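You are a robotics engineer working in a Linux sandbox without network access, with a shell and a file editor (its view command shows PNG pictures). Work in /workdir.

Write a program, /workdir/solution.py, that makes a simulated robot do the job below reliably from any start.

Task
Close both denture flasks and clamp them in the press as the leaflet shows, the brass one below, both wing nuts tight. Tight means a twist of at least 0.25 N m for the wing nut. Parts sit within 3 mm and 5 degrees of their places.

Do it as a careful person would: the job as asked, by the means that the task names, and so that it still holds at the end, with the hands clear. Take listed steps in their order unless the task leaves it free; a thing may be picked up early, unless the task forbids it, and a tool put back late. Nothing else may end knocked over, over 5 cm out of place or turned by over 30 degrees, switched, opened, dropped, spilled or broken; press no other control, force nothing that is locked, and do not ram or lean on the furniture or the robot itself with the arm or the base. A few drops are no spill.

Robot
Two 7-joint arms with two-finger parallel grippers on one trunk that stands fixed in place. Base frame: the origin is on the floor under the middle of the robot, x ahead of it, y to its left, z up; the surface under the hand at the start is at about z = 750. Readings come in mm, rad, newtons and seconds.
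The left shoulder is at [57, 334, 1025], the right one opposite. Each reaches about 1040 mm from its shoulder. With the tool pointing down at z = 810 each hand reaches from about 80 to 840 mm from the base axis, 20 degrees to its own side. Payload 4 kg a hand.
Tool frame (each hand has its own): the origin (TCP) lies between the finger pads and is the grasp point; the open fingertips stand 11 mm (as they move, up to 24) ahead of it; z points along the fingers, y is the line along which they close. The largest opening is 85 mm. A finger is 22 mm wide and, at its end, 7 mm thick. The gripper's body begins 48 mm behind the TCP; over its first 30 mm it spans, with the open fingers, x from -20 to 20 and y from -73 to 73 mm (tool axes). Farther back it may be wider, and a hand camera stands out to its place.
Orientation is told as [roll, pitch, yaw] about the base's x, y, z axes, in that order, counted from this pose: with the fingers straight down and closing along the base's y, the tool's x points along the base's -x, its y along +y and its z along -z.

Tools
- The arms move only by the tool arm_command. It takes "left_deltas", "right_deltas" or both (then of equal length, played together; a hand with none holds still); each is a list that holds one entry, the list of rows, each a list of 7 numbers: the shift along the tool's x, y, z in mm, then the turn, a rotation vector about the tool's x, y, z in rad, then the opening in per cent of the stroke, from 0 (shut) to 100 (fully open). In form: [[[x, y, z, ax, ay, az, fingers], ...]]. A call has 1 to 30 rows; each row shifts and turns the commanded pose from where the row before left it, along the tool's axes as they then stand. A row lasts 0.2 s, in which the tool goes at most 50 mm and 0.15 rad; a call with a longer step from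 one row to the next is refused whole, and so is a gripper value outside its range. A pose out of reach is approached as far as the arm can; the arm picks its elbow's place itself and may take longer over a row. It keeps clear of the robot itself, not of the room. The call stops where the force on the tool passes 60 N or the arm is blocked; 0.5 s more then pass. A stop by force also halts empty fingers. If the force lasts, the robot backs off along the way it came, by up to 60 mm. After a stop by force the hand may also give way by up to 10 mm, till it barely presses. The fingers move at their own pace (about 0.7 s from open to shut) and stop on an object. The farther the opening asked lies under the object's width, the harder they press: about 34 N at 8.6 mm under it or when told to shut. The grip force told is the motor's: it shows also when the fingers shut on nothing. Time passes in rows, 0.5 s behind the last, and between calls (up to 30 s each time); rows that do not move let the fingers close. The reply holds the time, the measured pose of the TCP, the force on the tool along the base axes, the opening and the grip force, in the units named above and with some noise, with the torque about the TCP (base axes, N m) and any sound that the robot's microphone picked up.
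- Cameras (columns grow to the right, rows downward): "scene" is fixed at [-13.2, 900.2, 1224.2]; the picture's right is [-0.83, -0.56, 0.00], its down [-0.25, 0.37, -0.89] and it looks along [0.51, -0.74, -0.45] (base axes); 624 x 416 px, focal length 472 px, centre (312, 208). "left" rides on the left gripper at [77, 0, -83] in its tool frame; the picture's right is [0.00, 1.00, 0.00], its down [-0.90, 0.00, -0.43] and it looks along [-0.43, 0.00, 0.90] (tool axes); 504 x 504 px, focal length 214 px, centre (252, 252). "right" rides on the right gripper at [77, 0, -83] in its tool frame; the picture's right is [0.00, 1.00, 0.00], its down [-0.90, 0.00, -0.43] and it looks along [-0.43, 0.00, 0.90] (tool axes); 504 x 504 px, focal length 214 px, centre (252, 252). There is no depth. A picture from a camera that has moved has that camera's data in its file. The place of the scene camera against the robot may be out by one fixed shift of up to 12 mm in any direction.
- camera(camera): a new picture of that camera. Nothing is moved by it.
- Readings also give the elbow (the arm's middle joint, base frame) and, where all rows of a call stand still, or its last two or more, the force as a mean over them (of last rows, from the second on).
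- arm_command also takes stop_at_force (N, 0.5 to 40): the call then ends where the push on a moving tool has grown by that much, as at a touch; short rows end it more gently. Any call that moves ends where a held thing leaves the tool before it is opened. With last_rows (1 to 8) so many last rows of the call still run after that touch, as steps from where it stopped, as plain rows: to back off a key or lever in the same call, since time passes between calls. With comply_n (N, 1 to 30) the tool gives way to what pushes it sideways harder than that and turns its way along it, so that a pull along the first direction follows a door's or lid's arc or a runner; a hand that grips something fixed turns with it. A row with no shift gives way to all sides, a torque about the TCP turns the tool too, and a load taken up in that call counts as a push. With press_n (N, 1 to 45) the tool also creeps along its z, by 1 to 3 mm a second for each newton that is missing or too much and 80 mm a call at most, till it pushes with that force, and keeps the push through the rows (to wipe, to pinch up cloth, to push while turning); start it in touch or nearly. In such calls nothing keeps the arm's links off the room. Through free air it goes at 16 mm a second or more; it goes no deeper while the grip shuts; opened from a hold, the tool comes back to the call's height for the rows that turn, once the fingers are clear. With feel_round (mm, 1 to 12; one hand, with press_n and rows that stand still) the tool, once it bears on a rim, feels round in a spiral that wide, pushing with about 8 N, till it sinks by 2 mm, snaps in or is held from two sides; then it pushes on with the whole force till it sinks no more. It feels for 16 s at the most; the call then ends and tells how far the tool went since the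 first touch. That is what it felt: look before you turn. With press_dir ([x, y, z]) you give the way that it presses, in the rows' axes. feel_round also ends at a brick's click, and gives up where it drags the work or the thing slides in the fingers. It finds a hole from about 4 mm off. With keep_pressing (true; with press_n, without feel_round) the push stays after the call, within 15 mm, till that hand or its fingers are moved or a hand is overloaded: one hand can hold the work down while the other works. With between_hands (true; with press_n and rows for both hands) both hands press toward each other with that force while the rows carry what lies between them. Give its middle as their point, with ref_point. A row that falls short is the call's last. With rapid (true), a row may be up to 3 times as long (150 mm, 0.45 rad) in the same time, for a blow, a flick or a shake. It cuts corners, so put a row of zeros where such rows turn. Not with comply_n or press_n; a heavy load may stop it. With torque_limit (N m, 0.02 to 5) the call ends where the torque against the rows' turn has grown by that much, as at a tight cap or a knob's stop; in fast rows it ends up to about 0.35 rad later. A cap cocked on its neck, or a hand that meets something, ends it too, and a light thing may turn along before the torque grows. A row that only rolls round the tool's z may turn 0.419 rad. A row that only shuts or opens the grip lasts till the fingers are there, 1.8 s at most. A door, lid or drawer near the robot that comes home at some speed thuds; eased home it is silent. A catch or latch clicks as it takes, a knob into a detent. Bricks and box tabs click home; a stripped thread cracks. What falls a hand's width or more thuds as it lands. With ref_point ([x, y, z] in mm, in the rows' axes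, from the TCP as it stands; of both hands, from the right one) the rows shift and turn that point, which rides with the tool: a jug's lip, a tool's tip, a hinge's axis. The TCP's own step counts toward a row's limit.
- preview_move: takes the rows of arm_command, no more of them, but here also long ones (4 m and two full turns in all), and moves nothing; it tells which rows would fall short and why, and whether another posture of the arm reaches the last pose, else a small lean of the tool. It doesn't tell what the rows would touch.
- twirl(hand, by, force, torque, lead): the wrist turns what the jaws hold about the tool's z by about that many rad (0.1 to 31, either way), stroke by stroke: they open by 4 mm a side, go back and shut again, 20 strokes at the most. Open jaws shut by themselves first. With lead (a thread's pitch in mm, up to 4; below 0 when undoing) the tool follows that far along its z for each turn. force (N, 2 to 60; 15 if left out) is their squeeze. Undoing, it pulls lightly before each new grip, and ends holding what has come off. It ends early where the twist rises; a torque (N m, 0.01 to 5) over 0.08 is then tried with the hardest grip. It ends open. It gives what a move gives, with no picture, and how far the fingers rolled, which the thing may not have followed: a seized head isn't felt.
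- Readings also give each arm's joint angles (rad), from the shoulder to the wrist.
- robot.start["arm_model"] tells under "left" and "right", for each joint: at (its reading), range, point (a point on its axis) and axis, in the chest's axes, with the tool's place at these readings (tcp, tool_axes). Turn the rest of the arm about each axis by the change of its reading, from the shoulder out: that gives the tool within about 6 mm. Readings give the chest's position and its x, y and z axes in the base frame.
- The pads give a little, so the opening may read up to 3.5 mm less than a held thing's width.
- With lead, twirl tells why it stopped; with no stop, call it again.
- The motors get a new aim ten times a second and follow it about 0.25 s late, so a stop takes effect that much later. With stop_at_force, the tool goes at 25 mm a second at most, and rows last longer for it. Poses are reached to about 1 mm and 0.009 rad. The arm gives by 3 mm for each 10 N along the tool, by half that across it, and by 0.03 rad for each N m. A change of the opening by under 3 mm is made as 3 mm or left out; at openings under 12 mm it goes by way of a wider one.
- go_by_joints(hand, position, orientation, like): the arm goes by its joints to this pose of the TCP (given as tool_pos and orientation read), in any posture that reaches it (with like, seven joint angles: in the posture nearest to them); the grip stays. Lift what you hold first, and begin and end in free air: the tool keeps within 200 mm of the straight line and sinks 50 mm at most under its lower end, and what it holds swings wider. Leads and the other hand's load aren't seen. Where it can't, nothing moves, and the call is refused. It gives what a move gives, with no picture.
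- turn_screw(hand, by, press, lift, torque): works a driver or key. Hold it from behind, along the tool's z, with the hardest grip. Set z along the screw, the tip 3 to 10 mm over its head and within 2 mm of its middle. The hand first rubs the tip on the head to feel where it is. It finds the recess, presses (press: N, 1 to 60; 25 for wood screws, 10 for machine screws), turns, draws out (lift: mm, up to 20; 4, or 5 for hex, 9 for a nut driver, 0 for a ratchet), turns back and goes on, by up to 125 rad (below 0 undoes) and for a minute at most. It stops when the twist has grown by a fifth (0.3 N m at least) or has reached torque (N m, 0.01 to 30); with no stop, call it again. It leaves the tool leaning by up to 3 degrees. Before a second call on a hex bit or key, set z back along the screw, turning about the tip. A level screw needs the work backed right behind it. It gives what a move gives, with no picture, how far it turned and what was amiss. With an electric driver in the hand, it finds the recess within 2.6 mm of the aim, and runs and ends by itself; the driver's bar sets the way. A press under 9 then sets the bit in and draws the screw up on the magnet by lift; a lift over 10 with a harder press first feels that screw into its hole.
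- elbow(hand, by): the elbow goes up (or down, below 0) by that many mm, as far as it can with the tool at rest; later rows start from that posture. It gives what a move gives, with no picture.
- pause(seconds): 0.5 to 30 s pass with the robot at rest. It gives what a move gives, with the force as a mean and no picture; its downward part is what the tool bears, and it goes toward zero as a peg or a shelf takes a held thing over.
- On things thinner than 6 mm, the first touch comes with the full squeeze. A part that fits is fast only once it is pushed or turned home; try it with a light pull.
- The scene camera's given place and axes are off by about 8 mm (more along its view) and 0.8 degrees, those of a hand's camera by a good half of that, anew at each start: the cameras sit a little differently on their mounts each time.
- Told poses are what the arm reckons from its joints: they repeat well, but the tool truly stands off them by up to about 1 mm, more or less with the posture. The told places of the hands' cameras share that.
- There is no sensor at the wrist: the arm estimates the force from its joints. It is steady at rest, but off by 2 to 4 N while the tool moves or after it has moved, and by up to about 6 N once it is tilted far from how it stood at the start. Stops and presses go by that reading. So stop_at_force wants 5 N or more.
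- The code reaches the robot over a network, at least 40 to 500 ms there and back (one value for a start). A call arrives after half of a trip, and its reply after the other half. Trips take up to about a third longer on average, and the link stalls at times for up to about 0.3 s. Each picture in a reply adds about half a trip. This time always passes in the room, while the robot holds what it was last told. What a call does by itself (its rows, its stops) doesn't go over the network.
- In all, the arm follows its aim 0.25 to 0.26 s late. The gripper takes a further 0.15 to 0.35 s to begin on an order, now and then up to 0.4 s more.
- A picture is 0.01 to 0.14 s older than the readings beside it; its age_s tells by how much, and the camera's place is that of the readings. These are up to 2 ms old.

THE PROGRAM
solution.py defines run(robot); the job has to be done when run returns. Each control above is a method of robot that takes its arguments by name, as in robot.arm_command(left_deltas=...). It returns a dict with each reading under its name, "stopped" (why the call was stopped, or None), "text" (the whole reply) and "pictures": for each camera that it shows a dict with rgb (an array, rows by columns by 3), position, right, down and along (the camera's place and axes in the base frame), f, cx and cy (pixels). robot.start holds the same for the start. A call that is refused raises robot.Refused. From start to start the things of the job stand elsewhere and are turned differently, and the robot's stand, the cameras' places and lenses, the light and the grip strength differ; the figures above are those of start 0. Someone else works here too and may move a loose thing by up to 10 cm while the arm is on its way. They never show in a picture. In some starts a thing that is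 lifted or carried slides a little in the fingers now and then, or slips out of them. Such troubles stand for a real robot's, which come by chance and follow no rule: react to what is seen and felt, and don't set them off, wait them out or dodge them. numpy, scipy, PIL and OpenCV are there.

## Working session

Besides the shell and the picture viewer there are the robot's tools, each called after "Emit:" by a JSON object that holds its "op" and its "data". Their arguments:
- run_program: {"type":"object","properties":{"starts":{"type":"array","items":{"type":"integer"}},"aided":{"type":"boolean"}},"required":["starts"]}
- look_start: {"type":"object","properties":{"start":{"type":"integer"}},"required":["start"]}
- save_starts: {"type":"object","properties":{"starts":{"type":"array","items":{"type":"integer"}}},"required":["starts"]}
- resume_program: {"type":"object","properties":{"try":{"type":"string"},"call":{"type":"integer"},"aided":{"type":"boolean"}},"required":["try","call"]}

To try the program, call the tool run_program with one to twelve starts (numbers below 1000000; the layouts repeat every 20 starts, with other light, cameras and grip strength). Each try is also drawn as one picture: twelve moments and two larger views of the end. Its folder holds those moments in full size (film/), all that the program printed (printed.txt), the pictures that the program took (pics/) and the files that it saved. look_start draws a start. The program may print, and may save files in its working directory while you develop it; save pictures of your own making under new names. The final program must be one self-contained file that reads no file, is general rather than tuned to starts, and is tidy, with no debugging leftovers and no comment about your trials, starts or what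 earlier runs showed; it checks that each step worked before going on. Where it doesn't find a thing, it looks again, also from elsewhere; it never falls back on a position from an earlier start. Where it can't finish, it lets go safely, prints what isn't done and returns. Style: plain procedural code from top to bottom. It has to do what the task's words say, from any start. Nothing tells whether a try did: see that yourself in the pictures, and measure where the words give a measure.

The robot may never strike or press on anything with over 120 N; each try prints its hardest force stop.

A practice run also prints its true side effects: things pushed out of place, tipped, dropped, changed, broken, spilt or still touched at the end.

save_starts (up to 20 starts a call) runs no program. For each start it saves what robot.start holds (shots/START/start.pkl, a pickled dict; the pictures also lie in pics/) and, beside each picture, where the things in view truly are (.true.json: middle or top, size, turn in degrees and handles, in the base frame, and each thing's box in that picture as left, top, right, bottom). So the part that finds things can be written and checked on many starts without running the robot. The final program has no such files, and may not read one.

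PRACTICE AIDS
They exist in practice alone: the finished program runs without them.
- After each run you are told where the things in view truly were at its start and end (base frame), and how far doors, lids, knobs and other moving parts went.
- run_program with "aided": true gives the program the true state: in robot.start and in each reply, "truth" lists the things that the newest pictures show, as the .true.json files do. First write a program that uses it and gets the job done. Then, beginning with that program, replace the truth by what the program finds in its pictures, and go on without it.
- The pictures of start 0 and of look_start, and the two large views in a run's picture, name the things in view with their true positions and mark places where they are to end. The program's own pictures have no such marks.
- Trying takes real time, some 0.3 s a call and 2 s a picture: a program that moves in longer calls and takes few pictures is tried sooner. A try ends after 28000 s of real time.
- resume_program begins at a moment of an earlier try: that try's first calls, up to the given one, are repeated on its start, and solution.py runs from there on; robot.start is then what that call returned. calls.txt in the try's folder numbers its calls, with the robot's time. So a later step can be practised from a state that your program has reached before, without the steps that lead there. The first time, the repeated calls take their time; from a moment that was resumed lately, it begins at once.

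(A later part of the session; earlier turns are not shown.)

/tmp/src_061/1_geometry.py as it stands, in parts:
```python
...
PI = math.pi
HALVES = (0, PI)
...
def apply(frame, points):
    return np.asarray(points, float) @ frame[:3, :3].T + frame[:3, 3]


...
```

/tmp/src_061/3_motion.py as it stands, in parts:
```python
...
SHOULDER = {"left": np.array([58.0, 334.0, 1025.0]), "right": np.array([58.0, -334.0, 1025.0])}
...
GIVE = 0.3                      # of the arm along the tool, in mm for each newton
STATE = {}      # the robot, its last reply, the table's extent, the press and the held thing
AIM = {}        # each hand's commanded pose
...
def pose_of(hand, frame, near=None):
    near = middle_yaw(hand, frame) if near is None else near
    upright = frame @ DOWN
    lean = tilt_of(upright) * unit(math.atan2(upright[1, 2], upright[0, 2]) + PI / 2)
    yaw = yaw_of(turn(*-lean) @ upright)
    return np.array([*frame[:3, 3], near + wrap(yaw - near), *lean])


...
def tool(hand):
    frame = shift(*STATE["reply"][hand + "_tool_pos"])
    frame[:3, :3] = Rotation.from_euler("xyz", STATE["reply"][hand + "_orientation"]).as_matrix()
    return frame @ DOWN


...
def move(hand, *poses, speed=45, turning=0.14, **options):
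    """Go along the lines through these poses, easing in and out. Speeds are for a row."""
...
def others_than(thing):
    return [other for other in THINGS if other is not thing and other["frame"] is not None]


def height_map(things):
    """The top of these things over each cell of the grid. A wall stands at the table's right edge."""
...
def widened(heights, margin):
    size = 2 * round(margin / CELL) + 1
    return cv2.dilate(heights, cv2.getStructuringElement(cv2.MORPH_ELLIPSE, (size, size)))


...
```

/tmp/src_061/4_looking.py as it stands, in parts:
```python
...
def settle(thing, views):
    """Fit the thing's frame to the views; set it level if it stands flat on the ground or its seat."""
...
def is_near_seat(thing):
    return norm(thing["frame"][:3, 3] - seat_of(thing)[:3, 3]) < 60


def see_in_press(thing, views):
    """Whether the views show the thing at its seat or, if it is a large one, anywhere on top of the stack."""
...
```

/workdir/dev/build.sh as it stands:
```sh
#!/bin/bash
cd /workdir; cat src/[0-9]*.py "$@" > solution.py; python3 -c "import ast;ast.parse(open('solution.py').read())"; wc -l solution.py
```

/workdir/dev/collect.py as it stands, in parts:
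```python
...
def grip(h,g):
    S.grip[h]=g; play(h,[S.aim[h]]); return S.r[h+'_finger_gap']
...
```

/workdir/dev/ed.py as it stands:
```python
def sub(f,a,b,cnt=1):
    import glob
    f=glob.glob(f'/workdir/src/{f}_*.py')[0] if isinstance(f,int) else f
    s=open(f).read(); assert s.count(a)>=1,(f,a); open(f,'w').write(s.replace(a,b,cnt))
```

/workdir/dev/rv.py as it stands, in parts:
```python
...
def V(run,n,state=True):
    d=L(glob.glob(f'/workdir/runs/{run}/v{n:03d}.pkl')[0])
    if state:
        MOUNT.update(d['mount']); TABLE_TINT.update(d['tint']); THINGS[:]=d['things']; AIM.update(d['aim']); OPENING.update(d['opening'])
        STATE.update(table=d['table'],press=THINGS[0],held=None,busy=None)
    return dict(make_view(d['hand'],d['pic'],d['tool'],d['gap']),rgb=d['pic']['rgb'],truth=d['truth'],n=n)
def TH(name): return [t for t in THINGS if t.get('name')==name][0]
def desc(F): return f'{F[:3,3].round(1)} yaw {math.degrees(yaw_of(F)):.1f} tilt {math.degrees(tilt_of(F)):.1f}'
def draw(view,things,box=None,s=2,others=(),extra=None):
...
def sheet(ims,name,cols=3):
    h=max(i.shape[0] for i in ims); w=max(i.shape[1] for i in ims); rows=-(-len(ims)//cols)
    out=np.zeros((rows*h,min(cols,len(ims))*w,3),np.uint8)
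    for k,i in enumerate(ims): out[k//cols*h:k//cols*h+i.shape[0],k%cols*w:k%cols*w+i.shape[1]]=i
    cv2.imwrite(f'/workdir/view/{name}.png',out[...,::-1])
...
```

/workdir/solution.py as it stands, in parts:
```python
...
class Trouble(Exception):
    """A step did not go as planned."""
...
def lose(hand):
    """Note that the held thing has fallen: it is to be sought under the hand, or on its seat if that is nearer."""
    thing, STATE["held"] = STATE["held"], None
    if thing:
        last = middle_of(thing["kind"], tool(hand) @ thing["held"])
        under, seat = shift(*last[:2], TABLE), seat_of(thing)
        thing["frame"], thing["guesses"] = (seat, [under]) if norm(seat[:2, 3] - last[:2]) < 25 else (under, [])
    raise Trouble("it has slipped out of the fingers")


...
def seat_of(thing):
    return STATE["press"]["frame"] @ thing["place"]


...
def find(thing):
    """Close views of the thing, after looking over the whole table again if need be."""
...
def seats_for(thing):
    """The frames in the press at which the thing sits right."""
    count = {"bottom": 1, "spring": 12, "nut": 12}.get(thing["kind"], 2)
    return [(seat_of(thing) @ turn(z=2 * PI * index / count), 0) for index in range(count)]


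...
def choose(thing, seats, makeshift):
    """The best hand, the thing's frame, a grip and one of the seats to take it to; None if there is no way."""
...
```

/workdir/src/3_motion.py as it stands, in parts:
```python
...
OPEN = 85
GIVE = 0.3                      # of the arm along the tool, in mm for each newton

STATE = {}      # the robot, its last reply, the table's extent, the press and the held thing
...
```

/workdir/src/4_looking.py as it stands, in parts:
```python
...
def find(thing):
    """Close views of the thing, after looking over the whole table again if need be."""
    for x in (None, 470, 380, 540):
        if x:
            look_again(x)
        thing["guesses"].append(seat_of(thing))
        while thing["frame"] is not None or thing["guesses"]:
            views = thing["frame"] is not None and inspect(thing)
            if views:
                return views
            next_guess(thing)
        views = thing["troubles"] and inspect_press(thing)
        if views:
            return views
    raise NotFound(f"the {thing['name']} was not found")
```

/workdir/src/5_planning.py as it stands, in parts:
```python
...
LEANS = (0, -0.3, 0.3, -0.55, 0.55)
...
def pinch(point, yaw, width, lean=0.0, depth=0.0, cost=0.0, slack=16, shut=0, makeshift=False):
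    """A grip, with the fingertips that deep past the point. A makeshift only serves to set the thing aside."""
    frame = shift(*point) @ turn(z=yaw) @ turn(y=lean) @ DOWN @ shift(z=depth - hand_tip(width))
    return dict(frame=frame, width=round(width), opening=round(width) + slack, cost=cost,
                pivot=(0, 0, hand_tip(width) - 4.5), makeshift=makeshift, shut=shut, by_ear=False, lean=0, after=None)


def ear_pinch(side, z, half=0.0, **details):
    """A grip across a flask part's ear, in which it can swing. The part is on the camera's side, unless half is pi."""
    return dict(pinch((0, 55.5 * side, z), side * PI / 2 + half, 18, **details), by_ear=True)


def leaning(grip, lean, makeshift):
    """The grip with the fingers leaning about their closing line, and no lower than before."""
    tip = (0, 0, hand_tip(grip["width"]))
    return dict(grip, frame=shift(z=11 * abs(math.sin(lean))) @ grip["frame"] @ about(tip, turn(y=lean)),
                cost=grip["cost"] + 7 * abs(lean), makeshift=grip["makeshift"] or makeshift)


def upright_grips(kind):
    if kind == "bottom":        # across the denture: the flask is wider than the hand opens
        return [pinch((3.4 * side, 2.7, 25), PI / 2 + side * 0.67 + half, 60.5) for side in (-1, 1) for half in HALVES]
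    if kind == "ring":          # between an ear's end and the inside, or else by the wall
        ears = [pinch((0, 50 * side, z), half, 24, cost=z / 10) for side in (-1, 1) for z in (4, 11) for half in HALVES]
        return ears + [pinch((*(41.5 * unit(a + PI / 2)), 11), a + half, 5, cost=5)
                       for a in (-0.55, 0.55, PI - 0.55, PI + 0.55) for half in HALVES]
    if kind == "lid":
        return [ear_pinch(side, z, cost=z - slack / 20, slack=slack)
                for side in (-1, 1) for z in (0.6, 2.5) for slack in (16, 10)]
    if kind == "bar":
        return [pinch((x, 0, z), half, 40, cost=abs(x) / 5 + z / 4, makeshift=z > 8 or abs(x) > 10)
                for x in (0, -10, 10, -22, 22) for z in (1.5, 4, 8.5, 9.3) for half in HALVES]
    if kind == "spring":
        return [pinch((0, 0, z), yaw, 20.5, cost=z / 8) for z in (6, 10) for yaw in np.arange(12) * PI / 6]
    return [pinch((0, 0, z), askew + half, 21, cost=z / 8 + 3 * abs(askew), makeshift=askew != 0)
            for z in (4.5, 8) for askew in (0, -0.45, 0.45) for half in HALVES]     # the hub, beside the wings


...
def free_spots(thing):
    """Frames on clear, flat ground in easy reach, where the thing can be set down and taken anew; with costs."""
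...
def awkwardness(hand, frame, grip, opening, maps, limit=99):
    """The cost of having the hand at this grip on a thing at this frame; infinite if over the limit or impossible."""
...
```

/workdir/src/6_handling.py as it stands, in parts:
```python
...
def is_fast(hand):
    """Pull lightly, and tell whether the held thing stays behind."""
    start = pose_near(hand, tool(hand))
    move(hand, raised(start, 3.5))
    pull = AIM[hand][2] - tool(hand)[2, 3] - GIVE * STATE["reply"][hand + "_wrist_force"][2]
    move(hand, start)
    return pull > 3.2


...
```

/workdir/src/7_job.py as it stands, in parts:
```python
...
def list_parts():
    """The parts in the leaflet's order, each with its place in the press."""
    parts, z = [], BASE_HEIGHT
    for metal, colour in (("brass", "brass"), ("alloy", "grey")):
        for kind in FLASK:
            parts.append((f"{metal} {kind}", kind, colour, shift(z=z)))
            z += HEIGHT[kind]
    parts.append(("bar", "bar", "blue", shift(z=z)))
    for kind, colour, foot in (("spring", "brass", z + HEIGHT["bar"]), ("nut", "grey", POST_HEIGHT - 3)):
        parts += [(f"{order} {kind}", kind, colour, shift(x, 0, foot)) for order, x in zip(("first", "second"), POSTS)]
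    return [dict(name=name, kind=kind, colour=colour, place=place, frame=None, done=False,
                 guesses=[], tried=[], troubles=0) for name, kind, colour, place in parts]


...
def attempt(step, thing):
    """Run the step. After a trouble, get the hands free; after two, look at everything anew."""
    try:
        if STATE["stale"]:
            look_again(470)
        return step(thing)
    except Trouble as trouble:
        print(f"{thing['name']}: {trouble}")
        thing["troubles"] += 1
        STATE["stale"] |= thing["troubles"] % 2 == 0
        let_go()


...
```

```bash
cd /workdir && grep -l "is_fast" runs/*/log.txt | wc -l; grep -h "is_fast" runs/*/log.txt | awk '{print $3}' | sort | uniq -c; for f in $(grep -l "is_fast False" runs/*/log.txt | tail -8); do echo $f; grep -B2 -A4 "is_fast False" $f | cut -c1-170 | head -16; done; grep -B4 -A3 "is_fast True (.*-3.4, .*-2.5)" runs/0[56]*/log.txt | cut -c1-200
```

```text
73
      7 False
    142 True
runs/038_start55/log.txt
[471]    stop {'stop_at_force': 9} stopped in row 9 (left hand): the force on the tool changed by as much as was asked; the commanded pose now li
[471] TROUBLE it has shifted in the fingers v65 ['install', 'attempt', 'move_part', 'set_in_press', 'see_held']
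[472] is_fast False (884.5, -4.4, 881.4, -3.4) 
[478] TROUBLE it has shifted in the fingers v66 ['let_go', 'put_down', 'set_aside', 'see_held']
[481] TROUBLE it has shifted in the fingers v67 ['let_go', 'put_down', 'set_aside', 'see_held']
[484] TROUBLE it has shifted in the fingers v68 ['let_go', 'put_down', 'set_aside', 'see_held']
[487]    stop {'stop_at_force': 8} stopped in row 7 (left hand): the force on the tool changed by as much as was asked; the commanded pose now li
runs/049_start63/log.txt
[1031] see_held v125 s0.23/0.19 gap20.4 fz-0.5 slid[ 4.5 -0.5 -2. ] rot[-1.1  4.3 -0.5] err[-4.5 11.   1.3] y-81 t1/93 z197.3 
[1031] TROUBLE it does not go into its place v125 ['<module>', 'run', 'install', 'attempt', 'move_part', 'set_in_press']
[1034] is_fast False (976.9, 0.1, 973.8, 0.8) 
[1039] see_held v126 s0.16/0.22 gap20.4 fz0.7 slid[ 4.5 -0.5 -2. ] rot[-1.1  4.3 -0.5] err[ 0.7 11.6  0.5] y-87 t0/91 z35.5 
[1042]    stop {'stop_at_force': 9} stopped in row 8 (right hand): the force on the tool changed by as much as was asked; the commanded pose now l
[1045] let_go done 
[1057] MOVED wing nut [[429.0, -83.0, 798.0], [445.0, 179.0, 938.0], [451.0, 28.0, 959.0], [450.0, 28.0, 934.0], [449.0, 34.0, 946.0], [448.0, 34.0, 958.0], [450.0, 26.0,
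runs/049_start71/log.txt
[580]    stop {'stop_at_force': 10} stopped in row 7 (right hand): the force on the tool changed by as much as was asked; the commanded pose now l
[580] TROUBLE it is stuck v64 ['<module>', 'run', 'install', 'attempt', 'move_part', 'set_in_press']
[583] is_fast False (924.3, -4.7, 920.9, -3.7) 
[593] see_held v65 s0.70/0.71 gap40.0 fz-4.9 slid[-0.2 -0.2 -0.9] rot[-3.1 -0.5 -0.5] err[ 0.4 -0.4  0.2] y0 t1/4 z36.2 
[599]    stop {'stop_at_force': 9} stopped in row 10 (right hand): the force on the tool changed by as much as was asked; the commanded pose now 
[602] let_go done 
[609] MOVED pressure bar [[429.0, -160.0, 792.0], [443.0, 113.0, 896.0], [442.0, 113.0, 953.0], [335.0, -296.0, 797.0], [334.0, -296.0, 772.0]] -> [429.0, -160.0, 764.0] 
runs/050_start82/log.txt
[945] sits_on True [-0.9  0.2 -1.5] y3.0 t1.5 
[952] twist_nut False Mz0.06 gap20.9 F[-3.2, 8.2, 6.6] 
[954] is_fast False (959.1, 2.2, 959.1, 7.0) 
[954] start_thread False [577.5  -0.7 959.2] [-2.1, 8.4, 7.0] 
[956]    stop {'stop_at_force': 10} stopped in row 6 (right hand): the force on the tool changed by as much as was asked; the commanded pose now l
[956] TROUBLE it is stuck v100 ['<module>', 'run', 'install', 'attempt', 'move_part', 'set_in_press']
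[958] is_fast True (959.2, -6.4, 959.2, -2.3) 
runs/050_start93/log.txt
[1400] sits_on True [ 0.6  0.2 -1. ] y-0.8 t1.3 
[1406] twist_nut False Mz0.08 gap20.7 F[-0.1, -0.6, 8.3] 
[1407] is_fast False (963.2, 4.1, 963.2, 8.3) 
[1407] start_thread False [595.3  17.9 963.2] [0.8, -2.1, 8.3] 
[1409]    stop {'stop_at_force': 10} stopped in row 6 (left hand): the force on the tool changed by as much as was asked; the commanded pose now li
[1409] TROUBLE it is stuck v156 ['<module>', 'run', 'install', 'attempt', 'move_part', 'set_in_press']
[1410] is_fast True (963.3, -5.1, 963.3, 0.2) 
runs/051_start105/log.txt
[595] sits_on True [ 1.5  0.9 -1.2] y0.9 t1.3 
[601] twist_nut False Mz0.11 gap20.7 F[-0.4, 3.4, 7.8] 
[603] is_fast False (959.1, 3.4, 959.1, 7.4) 
[603] start_thread False [646.8 124.8 959.1] [0.0, -1.9, 7.4] 
[605]    stop {'stop_at_force': 10} stopped in row 6 (left hand): the force on the tool changed by as much as was asked; the commanded pose now li
[605] TROUBLE it is stuck v88 ['<module>', 'run', 'install', 'attempt', 'move_part', 'set_in_press']
[606] is_fast True (959.1, -3.9, 959.1, 1.7) 
runs/057_start133/log.txt
[786] sits_on True [ 0.6 -0.5 -0.7] y-2.6 t1.4 
[793] twist_nut False Mz-0.18 gap20.8 F[4.4, -5.0, 6.9] 
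[795] is_fast False (960.8, 2.0, 960.8, 7.1) 
[795] start_thread False [594.2  17.6 960.8] [1.7, -3.6, 7.1] 
[797]    stop {'stop_at_force': 10} stopped in row 6 (left hand): the force on the tool changed by as much as was asked; the commanded pose now li
[797] TROUBLE it is stuck v90 ['run', 'run', 'install', 'attempt', 'move_part', 'set_in_press']
[799] is_fast True (960.9, -5.9, 960.9, 0.1) 
runs/060_start157/log.txt-[992] see_held v116 s0.81/0.81 gap18.0 fz4.3 slid[-1.8 -0.4 -4.9] rot[ 0.1  6.6 -0.2] err[-0.5  1.  -0.1] y-0 t7/7 z137.0 
runs/060_start157/log.txt-[992] sits_on False [3.3 1.8 7. ] y1.7 t6.6 
runs/060_start157/log.txt-[996] see_held v117 s0.79/0.78 gap18.0 fz-1.5 slid[-1.8 -0.5 -5.1] rot[ 0.   6.6 -0.2] err[-0.8  0.4  0.1] y-0 t7/7 z174.1 
runs/060_start157/log.txt-[996] TROUBLE it does not go into its place v117 ['<module>', 'run', 'install', 'attempt', 'move_part', 'set_in_press']
runs/060_start157/log.txt:[998] is_fast True (942.9, -3.4, 939.3, -2.5) 
runs/060_start157/log.txt-[1002] let_go done 
runs/060_start157/log.txt-[1046] take_stock alloy lid ?; bar err[-0.5  0.4  0.9] y-0 t4/0; first spring err[0.5 1.5 0. ] t3/0; second spring err[-0.4  0.7  0. ] t3/0; first nut err[0.1 0.8 0. ] y1 t2/
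runs/060_start157/log.txt-[1046] look_again err[ 0.8  0.4 -0. ] y-1 t0/0 cpu39
```

```bash
cd /workdir && dev/build.sh dev/harness.py && cat >> solution.py <<'E'
def install(thing):
    thing["troubles"] = 1
    thing["frame"] = seat_of(thing)
    find(thing); choose(thing, seats_for(thing), makeshift=False)
    raise Trouble("stop here")
E
```

```text
1875 solution.py
```

Emit:
{"op": "resume_program", "data": {"try": "061_start160", "call": 49, "aided": true}}

```text
start 160: the program ran to its end; ended at 277 s after 40 calls; force stops 0; side effects: none; picture: runs/062_start160/film.png
truly, at the start (base frame, mm): flask press middle [455.0, 115.0, 843.0], turned -90.0 degrees; brass flask bottom middle [318.0, 453.0, 778.0], turned -89.0 degrees; brass flask ring middle [574.0, 505.0, 772.0], turned -12.0 degrees; brass flask lid middle [461.0, 314.0, 766.0], turned 17.0 degrees; alloy flask bottom middle [295.0, 126.0, 770.0], turned -40.0 degrees; alloy flask ring middle [279.0, -65.0, 775.0], turned -4.0 degrees; alloy flask lid middle [524.0, -237.0, 766.0], turned -108.0 degrees; pressure bar middle [314.0, -260.0, 770.0], turned 114.0 degrees; press spring middle [380.0, 562.0, 761.0], turned 32.0 degrees; press spring middle [566.0, 44.0, 761.0], turned 133.0 degrees; wing nut middle [297.0, 557.0, 759.0], turned 12.0 degrees; wing nut middle [363.0, 246.0, 771.0], turned -69.0 degrees; right flask board middle [412.0, -157.0, 758.0], turned -94.0 degrees; left flask board middle [403.0, 384.0, 760.0], turned -89.0 degrees; flask press leaflet middle [739.0, 102.0, 883.0], turned -91.0 degrees
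truly, at the end (base frame, mm): flask press middle [455.0, 115.0, 843.0], turned -90.0 degrees; brass flask bottom middle [429.0, 98.0, 790.0], turned -93.0 degrees; brass flask ring middle [574.0, 505.0, 772.0], turned -12.0 degrees; brass flask lid middle [461.0, 314.0, 766.0], turned 17.0 degrees; alloy flask bottom middle [295.0, 126.0, 770.0], turned -40.0 degrees; alloy flask ring middle [279.0, -65.0, 775.0], turned -4.0 degrees; alloy flask lid middle [524.0, -237.0, 766.0], turned -108.0 degrees; pressure bar middle [314.0, -260.0, 770.0], turned 114.0 degrees; press spring middle [380.0, 562.0, 761.0], turned 32.0 degrees; press spring middle [566.0, 44.0, 761.0], turned 133.0 degrees; wing nut middle [297.0, 557.0, 759.0], turned 12.0 degrees; wing nut middle [363.0, 246.0, 771.0], turned -69.0 degrees; left flask board middle [403.0, 384.0, 760.0], turned -89.0 degrees; right flask board middle [412.0, -157.0, 758.0], turned -94.0 degrees
Stopped: stop here. Not done: brass bottom, brass ring, brass lid, alloy bottom, alloy ring, alloy lid, bar, first spring, second spring, first nut, second nut, tightening the nuts.
```

```bash
cd /workdir && grep "is_fast" runs/*/log.txt | python3 -c "
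import sys,re
T=[];F=[]
for l in sys.stdin:
    n=[float(x) for x in re.findall(r'-?\d+\.?\d*',l.split('is_fast')[1].replace('np.float64',''))]
    if len(n)<4: continue
    (T if 'True' in l else F).append((round(n[0]-n[2],1),n[1],n[3],l.split('/')[1]))
print(len(T),sorted(T)[-12:]); print(len(F),sorted(F))
"; tail -5 runs/062_start160/log.txt | cut -c1-250; cat > /tmp/c5.py <<'E'
exec(open('/workdir/dev/rv.py').read())
run='062_start160'; n=len(glob.glob(f'/workdir/runs/{run}/v*.pkl'))
vs=[V(run,n-1),V(run,n)]; t=TH('brass bottom'); print(see_in_press(t,vs),settle(t,vs),desc(t['frame']),desc(STATE['press']['frame']), apply(inv(STATE['press']['frame']),t['frame'][:3,3]))
t['tried']=[]
H=height_map(others_than(t)); maps=[widened(H,m) for m in (2,6,12)]
def test(gs,name):
    for hand in SHOULDER:
        ok=[(round(float(awkwardness(hand,t['frame'],g,g['opening'],maps)),1),g['width'],pose_of(hand,t['frame']@g['frame'])[3:].round(1).tolist()) for g in gs]
        print(name,hand,sorted(o for o in ok if o[0]<99)[:5],len(ok))
test([leaning(g,l,True) for g in upright_grips('bottom') for l in LEANS],'dent')
test([leaning(dict(g,opening=g['width']+8),l,True) for g in upright_grips('bottom') for l in LEANS],'dent8')
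test([leaning(ear_pinch(s,z),l,True) for s in (-1,1) for z in (7.6,) for l in LEANS],'ear')
test([leaning(ear_pinch(s,z,PI),l,True) for s in (-1,1) for z in (7.6,) for l in LEANS],'earPI')
p=choose(t,free_spots(t),True); print(p and (p[0],p[2]['width'],pose_of(p[0],p[1]@p[2]['frame']),desc(p[3])))
sheet([draw(v,[(t['kind'],t['frame'])],s=1) for v in vs],'a')
E
python3 /tmp/c5.py
```

```text
142 [(0.0, -1.5, 4.9, '050_start80'), (0.0, 0.1, 4.9, '038_start54'), (0.1, -12.5, -6.3, '049_start71'), (0.1, -10.1, -5.9, '052_start110'), (0.1, -9.3, -5.2, '057_start137'), (0.1, -8.8, -2.2, '057_start134'), (0.1, -8.3, -3.7, '038_start53'), (0.1, -8.1, -3.5, '057_start135'), (0.1, -8.0, -3.1, '044_start75'), (0.1, -6.3, -0.3, '049_start62'), (0.2, -0.3, 4.2, '060_start154'), (3.6, -3.4, -2.5, '060_start157')]
7 [(0.0, 2.0, 7.1, '057_start133'), (0.0, 2.2, 7.0, '050_start82'), (0.0, 3.4, 7.4, '051_start105'), (0.0, 4.1, 8.3, '050_start93'), (3.1, -4.4, -3.4, '038_start55'), (3.1, 0.1, 0.8, '049_start63'), (3.4, -4.7, -3.7, '049_start71')]
[228] take_stock brass bottom ?; brass ring err[ 0.4  1.1 -1.5] y0 t6/7; brass lid err[-0.1  0.8 -0.4] y-0 t1/0; alloy bottom err[-0.7  0.3 -0.5] y0 t0/0; alloy ring err[-1.3  0.2 -0.8] y0 t1/0; alloy lid err[0.  0.7 0.1] y0 t1/0; bar err[-0.1  0.2 -
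[265] see_in_press True m0.81 cpu4
[265] inspect == brass bottom v15 ok s0.54 m0.81 err[-0.1  0.3 -0.5] y-0 t6/6 cpu6
[265] choose none 
[265] TROUBLE stop here v15 ['_run_module_as_main', '_run_code', '<module>', 'run', 'install']
True 0.8045853392294077 [427.9 100.  769.7] yaw -93.2 tilt 5.8 [454.6 115.7 750. ] yaw -90.0 tilt 0.0 [ 15.68 -26.69  19.66]
dent left [] 20
dent right [] 20
dent8 left [(5.5, 60, [2.4, -0.3, -0.4])] 20
dent8 right [(4.0, 60, [-0.7, -0.1, -0.2]), (5.1, 60, [-3.9, -0.3, -0.4]), (5.1, 60, [-0.7, -0.3, -0.4])] 20
ear left [(0.5, 18, [3.1, 0.1, -0.3]), (1.8, 18, [3.1, 0.0, -0.5])] 10
ear right [(0.5, 18, [-3.2, 0.1, -0.3]), (1.0, 18, [-3.2, 0.0, -0.5])] 10
earPI left [(1.4, 18, [-0.1, 0.1, -0.3]), (2.1, 18, [-0.1, 0.0, -0.5]), (2.3, 18, [-0.1, 0.1, 0.0])] 10
earPI right [(3.4, 18, [-0.1, 0.0, -0.5]), (3.6, 18, [-0.1, 0.1, -0.3]), (8.3, 18, [-0.1, 0.1, 0.0])] 10
None
```

View /workdir/view/a.png

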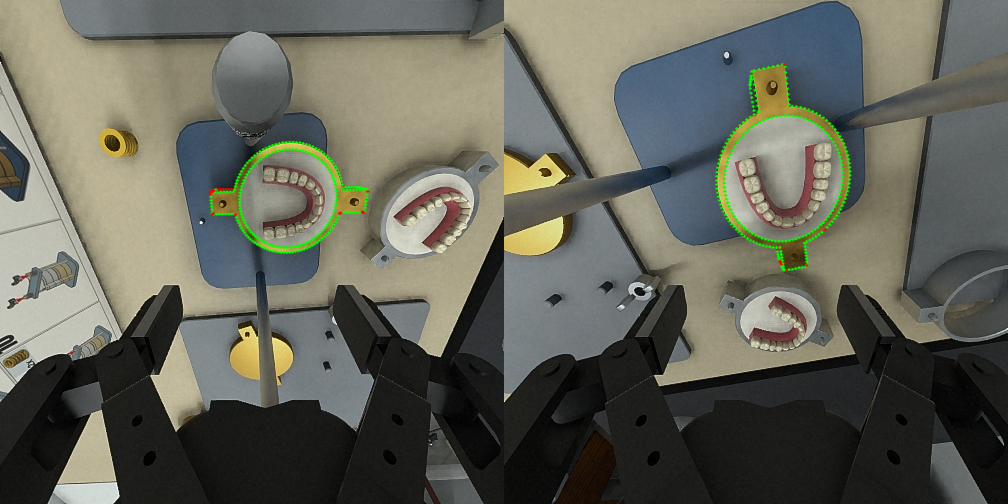

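```bash
cd /workdir && for r in 044 046 048 050 051 052 056 057 058 061; do for d in runs/${r}_*; do [ -f $d/printed.txt ] || continue; grep -q "_DROP" $d/solution.py && continue; s=$(grep -h "slipped\|shifted\|turned in" $d/printed.txt | sed 's/: it has//; s/ out of the fingers//; s/ in the fingers//' | tr '\n' ';'); echo "${d#runs/} $s"; done; done | awk 'NF>1' | cut -c1-170; echo; ls -d runs/0{44,46,48,50,51,52,56,57,58,61}_* 2>/dev/null | wc -l; grep -h "see_held" runs/057*/log.txt | head -12 | cut -c1-150
```

```text
044_start55 first nut slipped;first nut slipped;first nut slipped;first nut slipped;
044_start61 brass bottom slipped;brass ring slipped;alloy bottom slipped;alloy ring slipped;bar slipped;first nut slipped;
044_start75 brass bottom slipped;brass ring slipped;second nut slipped;
046_start55 first nut slipped;
050_start76 second spring slipped;second nut slipped;
050_start77 second nut slipped;second nut slipped;
050_start81 alloy bottom slipped;
050_start82 alloy lid slipped;bar slipped;
050_start90 alloy bottom slipped;
050_start93 brass bottom slipped;brass bottom slipped;
050_start95 second spring slipped;
051_start106 brass lid slipped;alloy ring slipped;
051_start109 alloy lid slipped;bar slipped;bar slipped;bar slipped;
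051_start114 first nut slipped;first nut slipped;first nut slipped;second nut slipped;
056_start120 alloy bottom slipped;
056_start124 alloy ring slipped;first spring slipped;
056_start126 bar slipped;
056_start127 alloy lid slipped;first nut slipped;
056_start129 brass bottom slipped;brass bottom slipped;alloy ring slipped;
056_start130 second spring slipped;
056_start131 brass bottom slipped;
057_start132 alloy ring slipped;
058_start139 alloy bottom slipped;
058_start141 brass bottom slipped;alloy ring slipped;
058_start143 brass bottom slipped;brass bottom shifted;brass bottom slipped;alloy bottom slipped;alloy ring slipped;alloy lid slipped;bar slipped;
058_start144 brass bottom slipped;alloy bottom slipped;
061_start159 brass bottom slipped;first nut slipped;first nut turned;first nut turned;first nut turned;
061_start160 brass bottom slipped;
061_start163 alloy bottom slipped;
061_start166 first nut slipped;first nut slipped;first nut slipped;first nut turned;
061_start167 brass bottom slipped;brass lid slipped;

82
[141] see_held v17 s0.73/0.73 gap60.3 fz-4.6 slid[0.4 0.2 1.1] rot[0.2 0.2 0. ] err[ 0.1 -0.8 -1. ] y-0 t0/0 z32.0 
[150] see_held v18 s0.77/0.76 gap60.3 fz-4.1 slid[-1.1  1.5  0.5] rot[-0.1 -0.3  0.2] err[ 0.3 -1.3 -0.5] y-0 t1/0 z43.5 
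[154] see_held v19 s0.77/0.78 gap60.3 fz1.4 slid[-0.7  1.6  0.2] rot[-0.1  0.2  0.3] err[ 0.5 -1.   0. ] y0 t0/0 z16.0 
[184] see_held v24 s0.76/0.77 gap24.0 fz-4.8 slid[0.2 0.7 0.5] rot[-0.1 -0.6  0.1] err[ 1.  -0.4 -0.7] y-0 t1/0 z33.3 
[195] see_held v25 s0.72/0.72 gap24.0 fz-4.0 slid[1.1 0.1 0.8] rot[-0.2 -0.2 -0.1] err[ 0.6 -1.1 -0.7] y0 t0/0 z67.3 
[198] see_held v26 s0.66/0.66 gap24.0 fz2.3 slid[ 1.6 -0.2  0.6] rot[-0.1  0.2  0. ] err[-0.1 -1.1 -0.5] y0 t0/0 z39.5 
[229] see_held v31 s0.73/0.73 gap18.0 fz-3.8 slid[0.2 0.6 0.6] rot[-1.6  0.4  0.3] err[ 1.  -0.6 -0.8] y-1 t2/0 z134.2 
[236] see_held v32 s0.19/0.77 gap18.0 fz-4.3 slid[-3.1  0.8 16.2] rot[ -1.  -16.6   0.1] err[ 0.9 -0.8 -0.9] y0 t17/17 z183.4 
[243] see_held v33 s0.77/0.77 gap18.0 fz-1.1 slid[0.4 0.3 1.6] rot[-1.2  0.5  0.2] err[ 0.5 -0.5 -0.7] y-1 t1/0 z67.3 
[276] see_held v38 s0.69/0.69 gap60.9 fz-4.3 slid[-0.9 -1.2  0.3] rot[0.4 0.  0.2] err[ 0.5  0.1 -0.7] y-0 t9/9 z31.5 
[282] see_held v39 s0.66/0.66 gap60.9 fz-0.6 slid[ 0.1 -0.6  0.3] rot[ 0.1 -0.   0.1] err[-0.1  0.   0.2] y0 t0/0 z105.2 
[286] see_held v40 s0.64/0.64 gap60.9 fz4.2 slid[ 0.4 -0.7 -0.5] rot[0.3 0.8 0.3] err[-0.2  0.3  0.6] y-0 t1/0 z78.6 
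```

```bash
cd /workdir
python3 - <<'E'
exec(open('dev/ed.py').read())
# A: seat first
sub(4,'''        thing["guesses"].append(seat_of(thing))
        while''','''        thing["guesses"].append(seat_of(thing))
        if thing["troubled_at_seat"] and thing["frame"] is not None and not is_near_seat(thing):
            thing["guesses"].insert(0, thing["frame"])      # it may have stayed there: do not take its twin for it
            thing["frame"] = seat_of(thing)
        while''')
sub(7,'''guesses=[], tried=[], troubles=0)''','''guesses=[], tried=[], troubles=0, troubled_at_seat=False)''')
sub(7,'''        thing["troubles"] += 1
''','''        thing["troubles"] += 1
        thing["troubled_at_seat"] = thing["frame"] is not None and is_near_seat(thing)
''')
# B: pull test
sub(6,'''    pull = AIM[hand][2] - tool(hand)[2, 3] - GIVE * STATE["reply"][hand + "_wrist_force"][2]
    move(hand, start)
    return pull > 3.2
''','''    pulled = tool(hand)[2, 3]
    move(hand, start)
    return pulled - tool(hand)[2, 3] < 1
''')
sub(3,'''GIVE = 0.3                      # of the arm along the tool, in mm for each newton
''','')
# C: more grips on a bottom
sub(5,'''        return [pinch((3.4 * side, 2.7, 25), PI / 2 + side * 0.67 + half, 60.5) for side in (-1, 1) for half in HALVES]
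''','''        ears = [ear_pinch(side, 7.6, cost=6, makeshift=True) for side in (-1, 1)]
        return ears + [pinch((3.4 * side, 2.7, 25), PI / 2 + side * 0.67 + half, 60.5, cost=16 - slack, slack=slack)
                       for side in (-1, 1) for half in HALVES for slack in (16, 9)]
''')
E
grep -n "GIVE" src/*.py dev/*.py; for r in 150 153; do echo == $r; grep -n "DROP\|inspect_press\|TROUBLE" runs/060_start$r/log.txt | tail -8 | cut -c1-200; done; grep -n "inspect_press" runs/0[56]*/log.txt | cut -c1-170
```

```text
== 150
20:[180] TROUBLE it has slipped out of the fingers v25 ['travel', 'go_clear', 'move', 'move', 'cut', 'lose']
39:[268] TROUBLE it has slipped out of the fingers v35 ['move_part', 'pick_up', 'move', 'move', 'command', 'lose']
46:[315] DROP brass lid [526. 119. 897.] rel [-69.  41. 147.] ([466.0, 139.0, 807.0], 68)
47:[315] TROUBLE it has slipped out of the fingers v42 ['travel', 'go_clear', 'move', 'move', 'cut', 'lose']
53:[411] inspect_press == brass lid v55 FAIL s0.20 - cpu25
58:[521] inspect_press == brass lid v68 FAIL s0.20 - cpu19
63:[622] inspect_press == brass lid v81 FAIL s0.17 - cpu19
68:[724] inspect_press == brass lid v94 FAIL s0.22 - cpu25
== 153
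107:[688] TROUBLE it has slipped out of the fingers v88 ['travel', 'go_clear', 'move', 'move', 'cut', 'lose']
118:[767] TROUBLE it has slipped out of the fingers v96 ['attempt', 'move_part', 'set_in_press', 'see_held', 'lose']
129:[886] DROP bar [593.  83. 953.] rel [  1.   1. 203.] ([570.0, 87.0, 910.0], 90)
130:[886] TROUBLE it has slipped out of the fingers v110 ['travel', 'go_clear', 'move', 'move', 'cut', 'lose']
138:[952] inspect_press == bar v120 FAIL s0.22 - cpu28
143:[1062] inspect_press == bar v133 FAIL s0.23 - cpu30
148:[1175] inspect_press == bar v146 FAIL s0.25 - cpu31
153:[1288] inspect_press == bar v159 FAIL s0.21 - cpu30
runs/053_start115/log.txt:10:[316] inspect_press == brass ring v12 ok s0.67 err[-0.3  0.1 -1. ] y-0 t34/34 cpu31
runs/054_start112/log.txt:9:[568] inspect_press == alloy ring v12 ok s0.58 err[ 0.9 -0.5 -0. ] y0 t75/74 cpu45
runs/055_start116/log.txt:9:[1012] inspect_press == second spring v12 ok s0.74 err[0.1 0.8 0. ] t0/0 cpu17
runs/060_start150/log.txt:53:[411] inspect_press == brass lid v55 FAIL s0.20 - cpu25
runs/060_start150/log.txt:58:[521] inspect_press == brass lid v68 FAIL s0.20 - cpu19
runs/060_start150/log.txt:63:[622] inspect_press == brass lid v81 FAIL s0.17 - cpu19
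runs/060_start150/log.txt:68:[724] inspect_press == brass lid v94 FAIL s0.22 - cpu25
runs/060_start151/log.txt:146:[850] inspect_press == bar v112 FAIL s0.31 - cpu29
runs/060_start152/log.txt:84:[570] inspect_press == alloy bottom v76 ok s0.54 err[-0.5  0.4 -0.5] y0 t65/65 cpu29
runs/060_start153/log.txt:138:[952] inspect_press == bar v120 FAIL s0.22 - cpu28
runs/060_start153/log.txt:143:[1062] inspect_press == bar v133 FAIL s0.23 - cpu30
runs/060_start153/log.txt:148:[1175] inspect_press == bar v146 FAIL s0.25 - cpu31
runs/060_start153/log.txt:153:[1288] inspect_press == bar v159 FAIL s0.21 - cpu30
runs/060_start154/log.txt:150:[770] inspect_press == first spring v116 FAIL s0.26 - cpu18
runs/060_start154/log.txt:211:[1019] inspect_press == second spring v160 FAIL s0.17 - cpu22
runs/060_start155/log.txt:169:[1157] inspect_press == second spring v147 FAIL s0.04 - cpu22
runs/060_start156/log.txt:189:[1022] inspect_press == first nut v147 ok s0.34 err[199.8 -70.3  43. ] y-62 t91/0 cpu89
runs/060_start157/log.txt:99:[659] inspect_press == alloy ring v81 ok s0.59 err[2.  0.7 0.6] y-0 t78/77 cpu37
```

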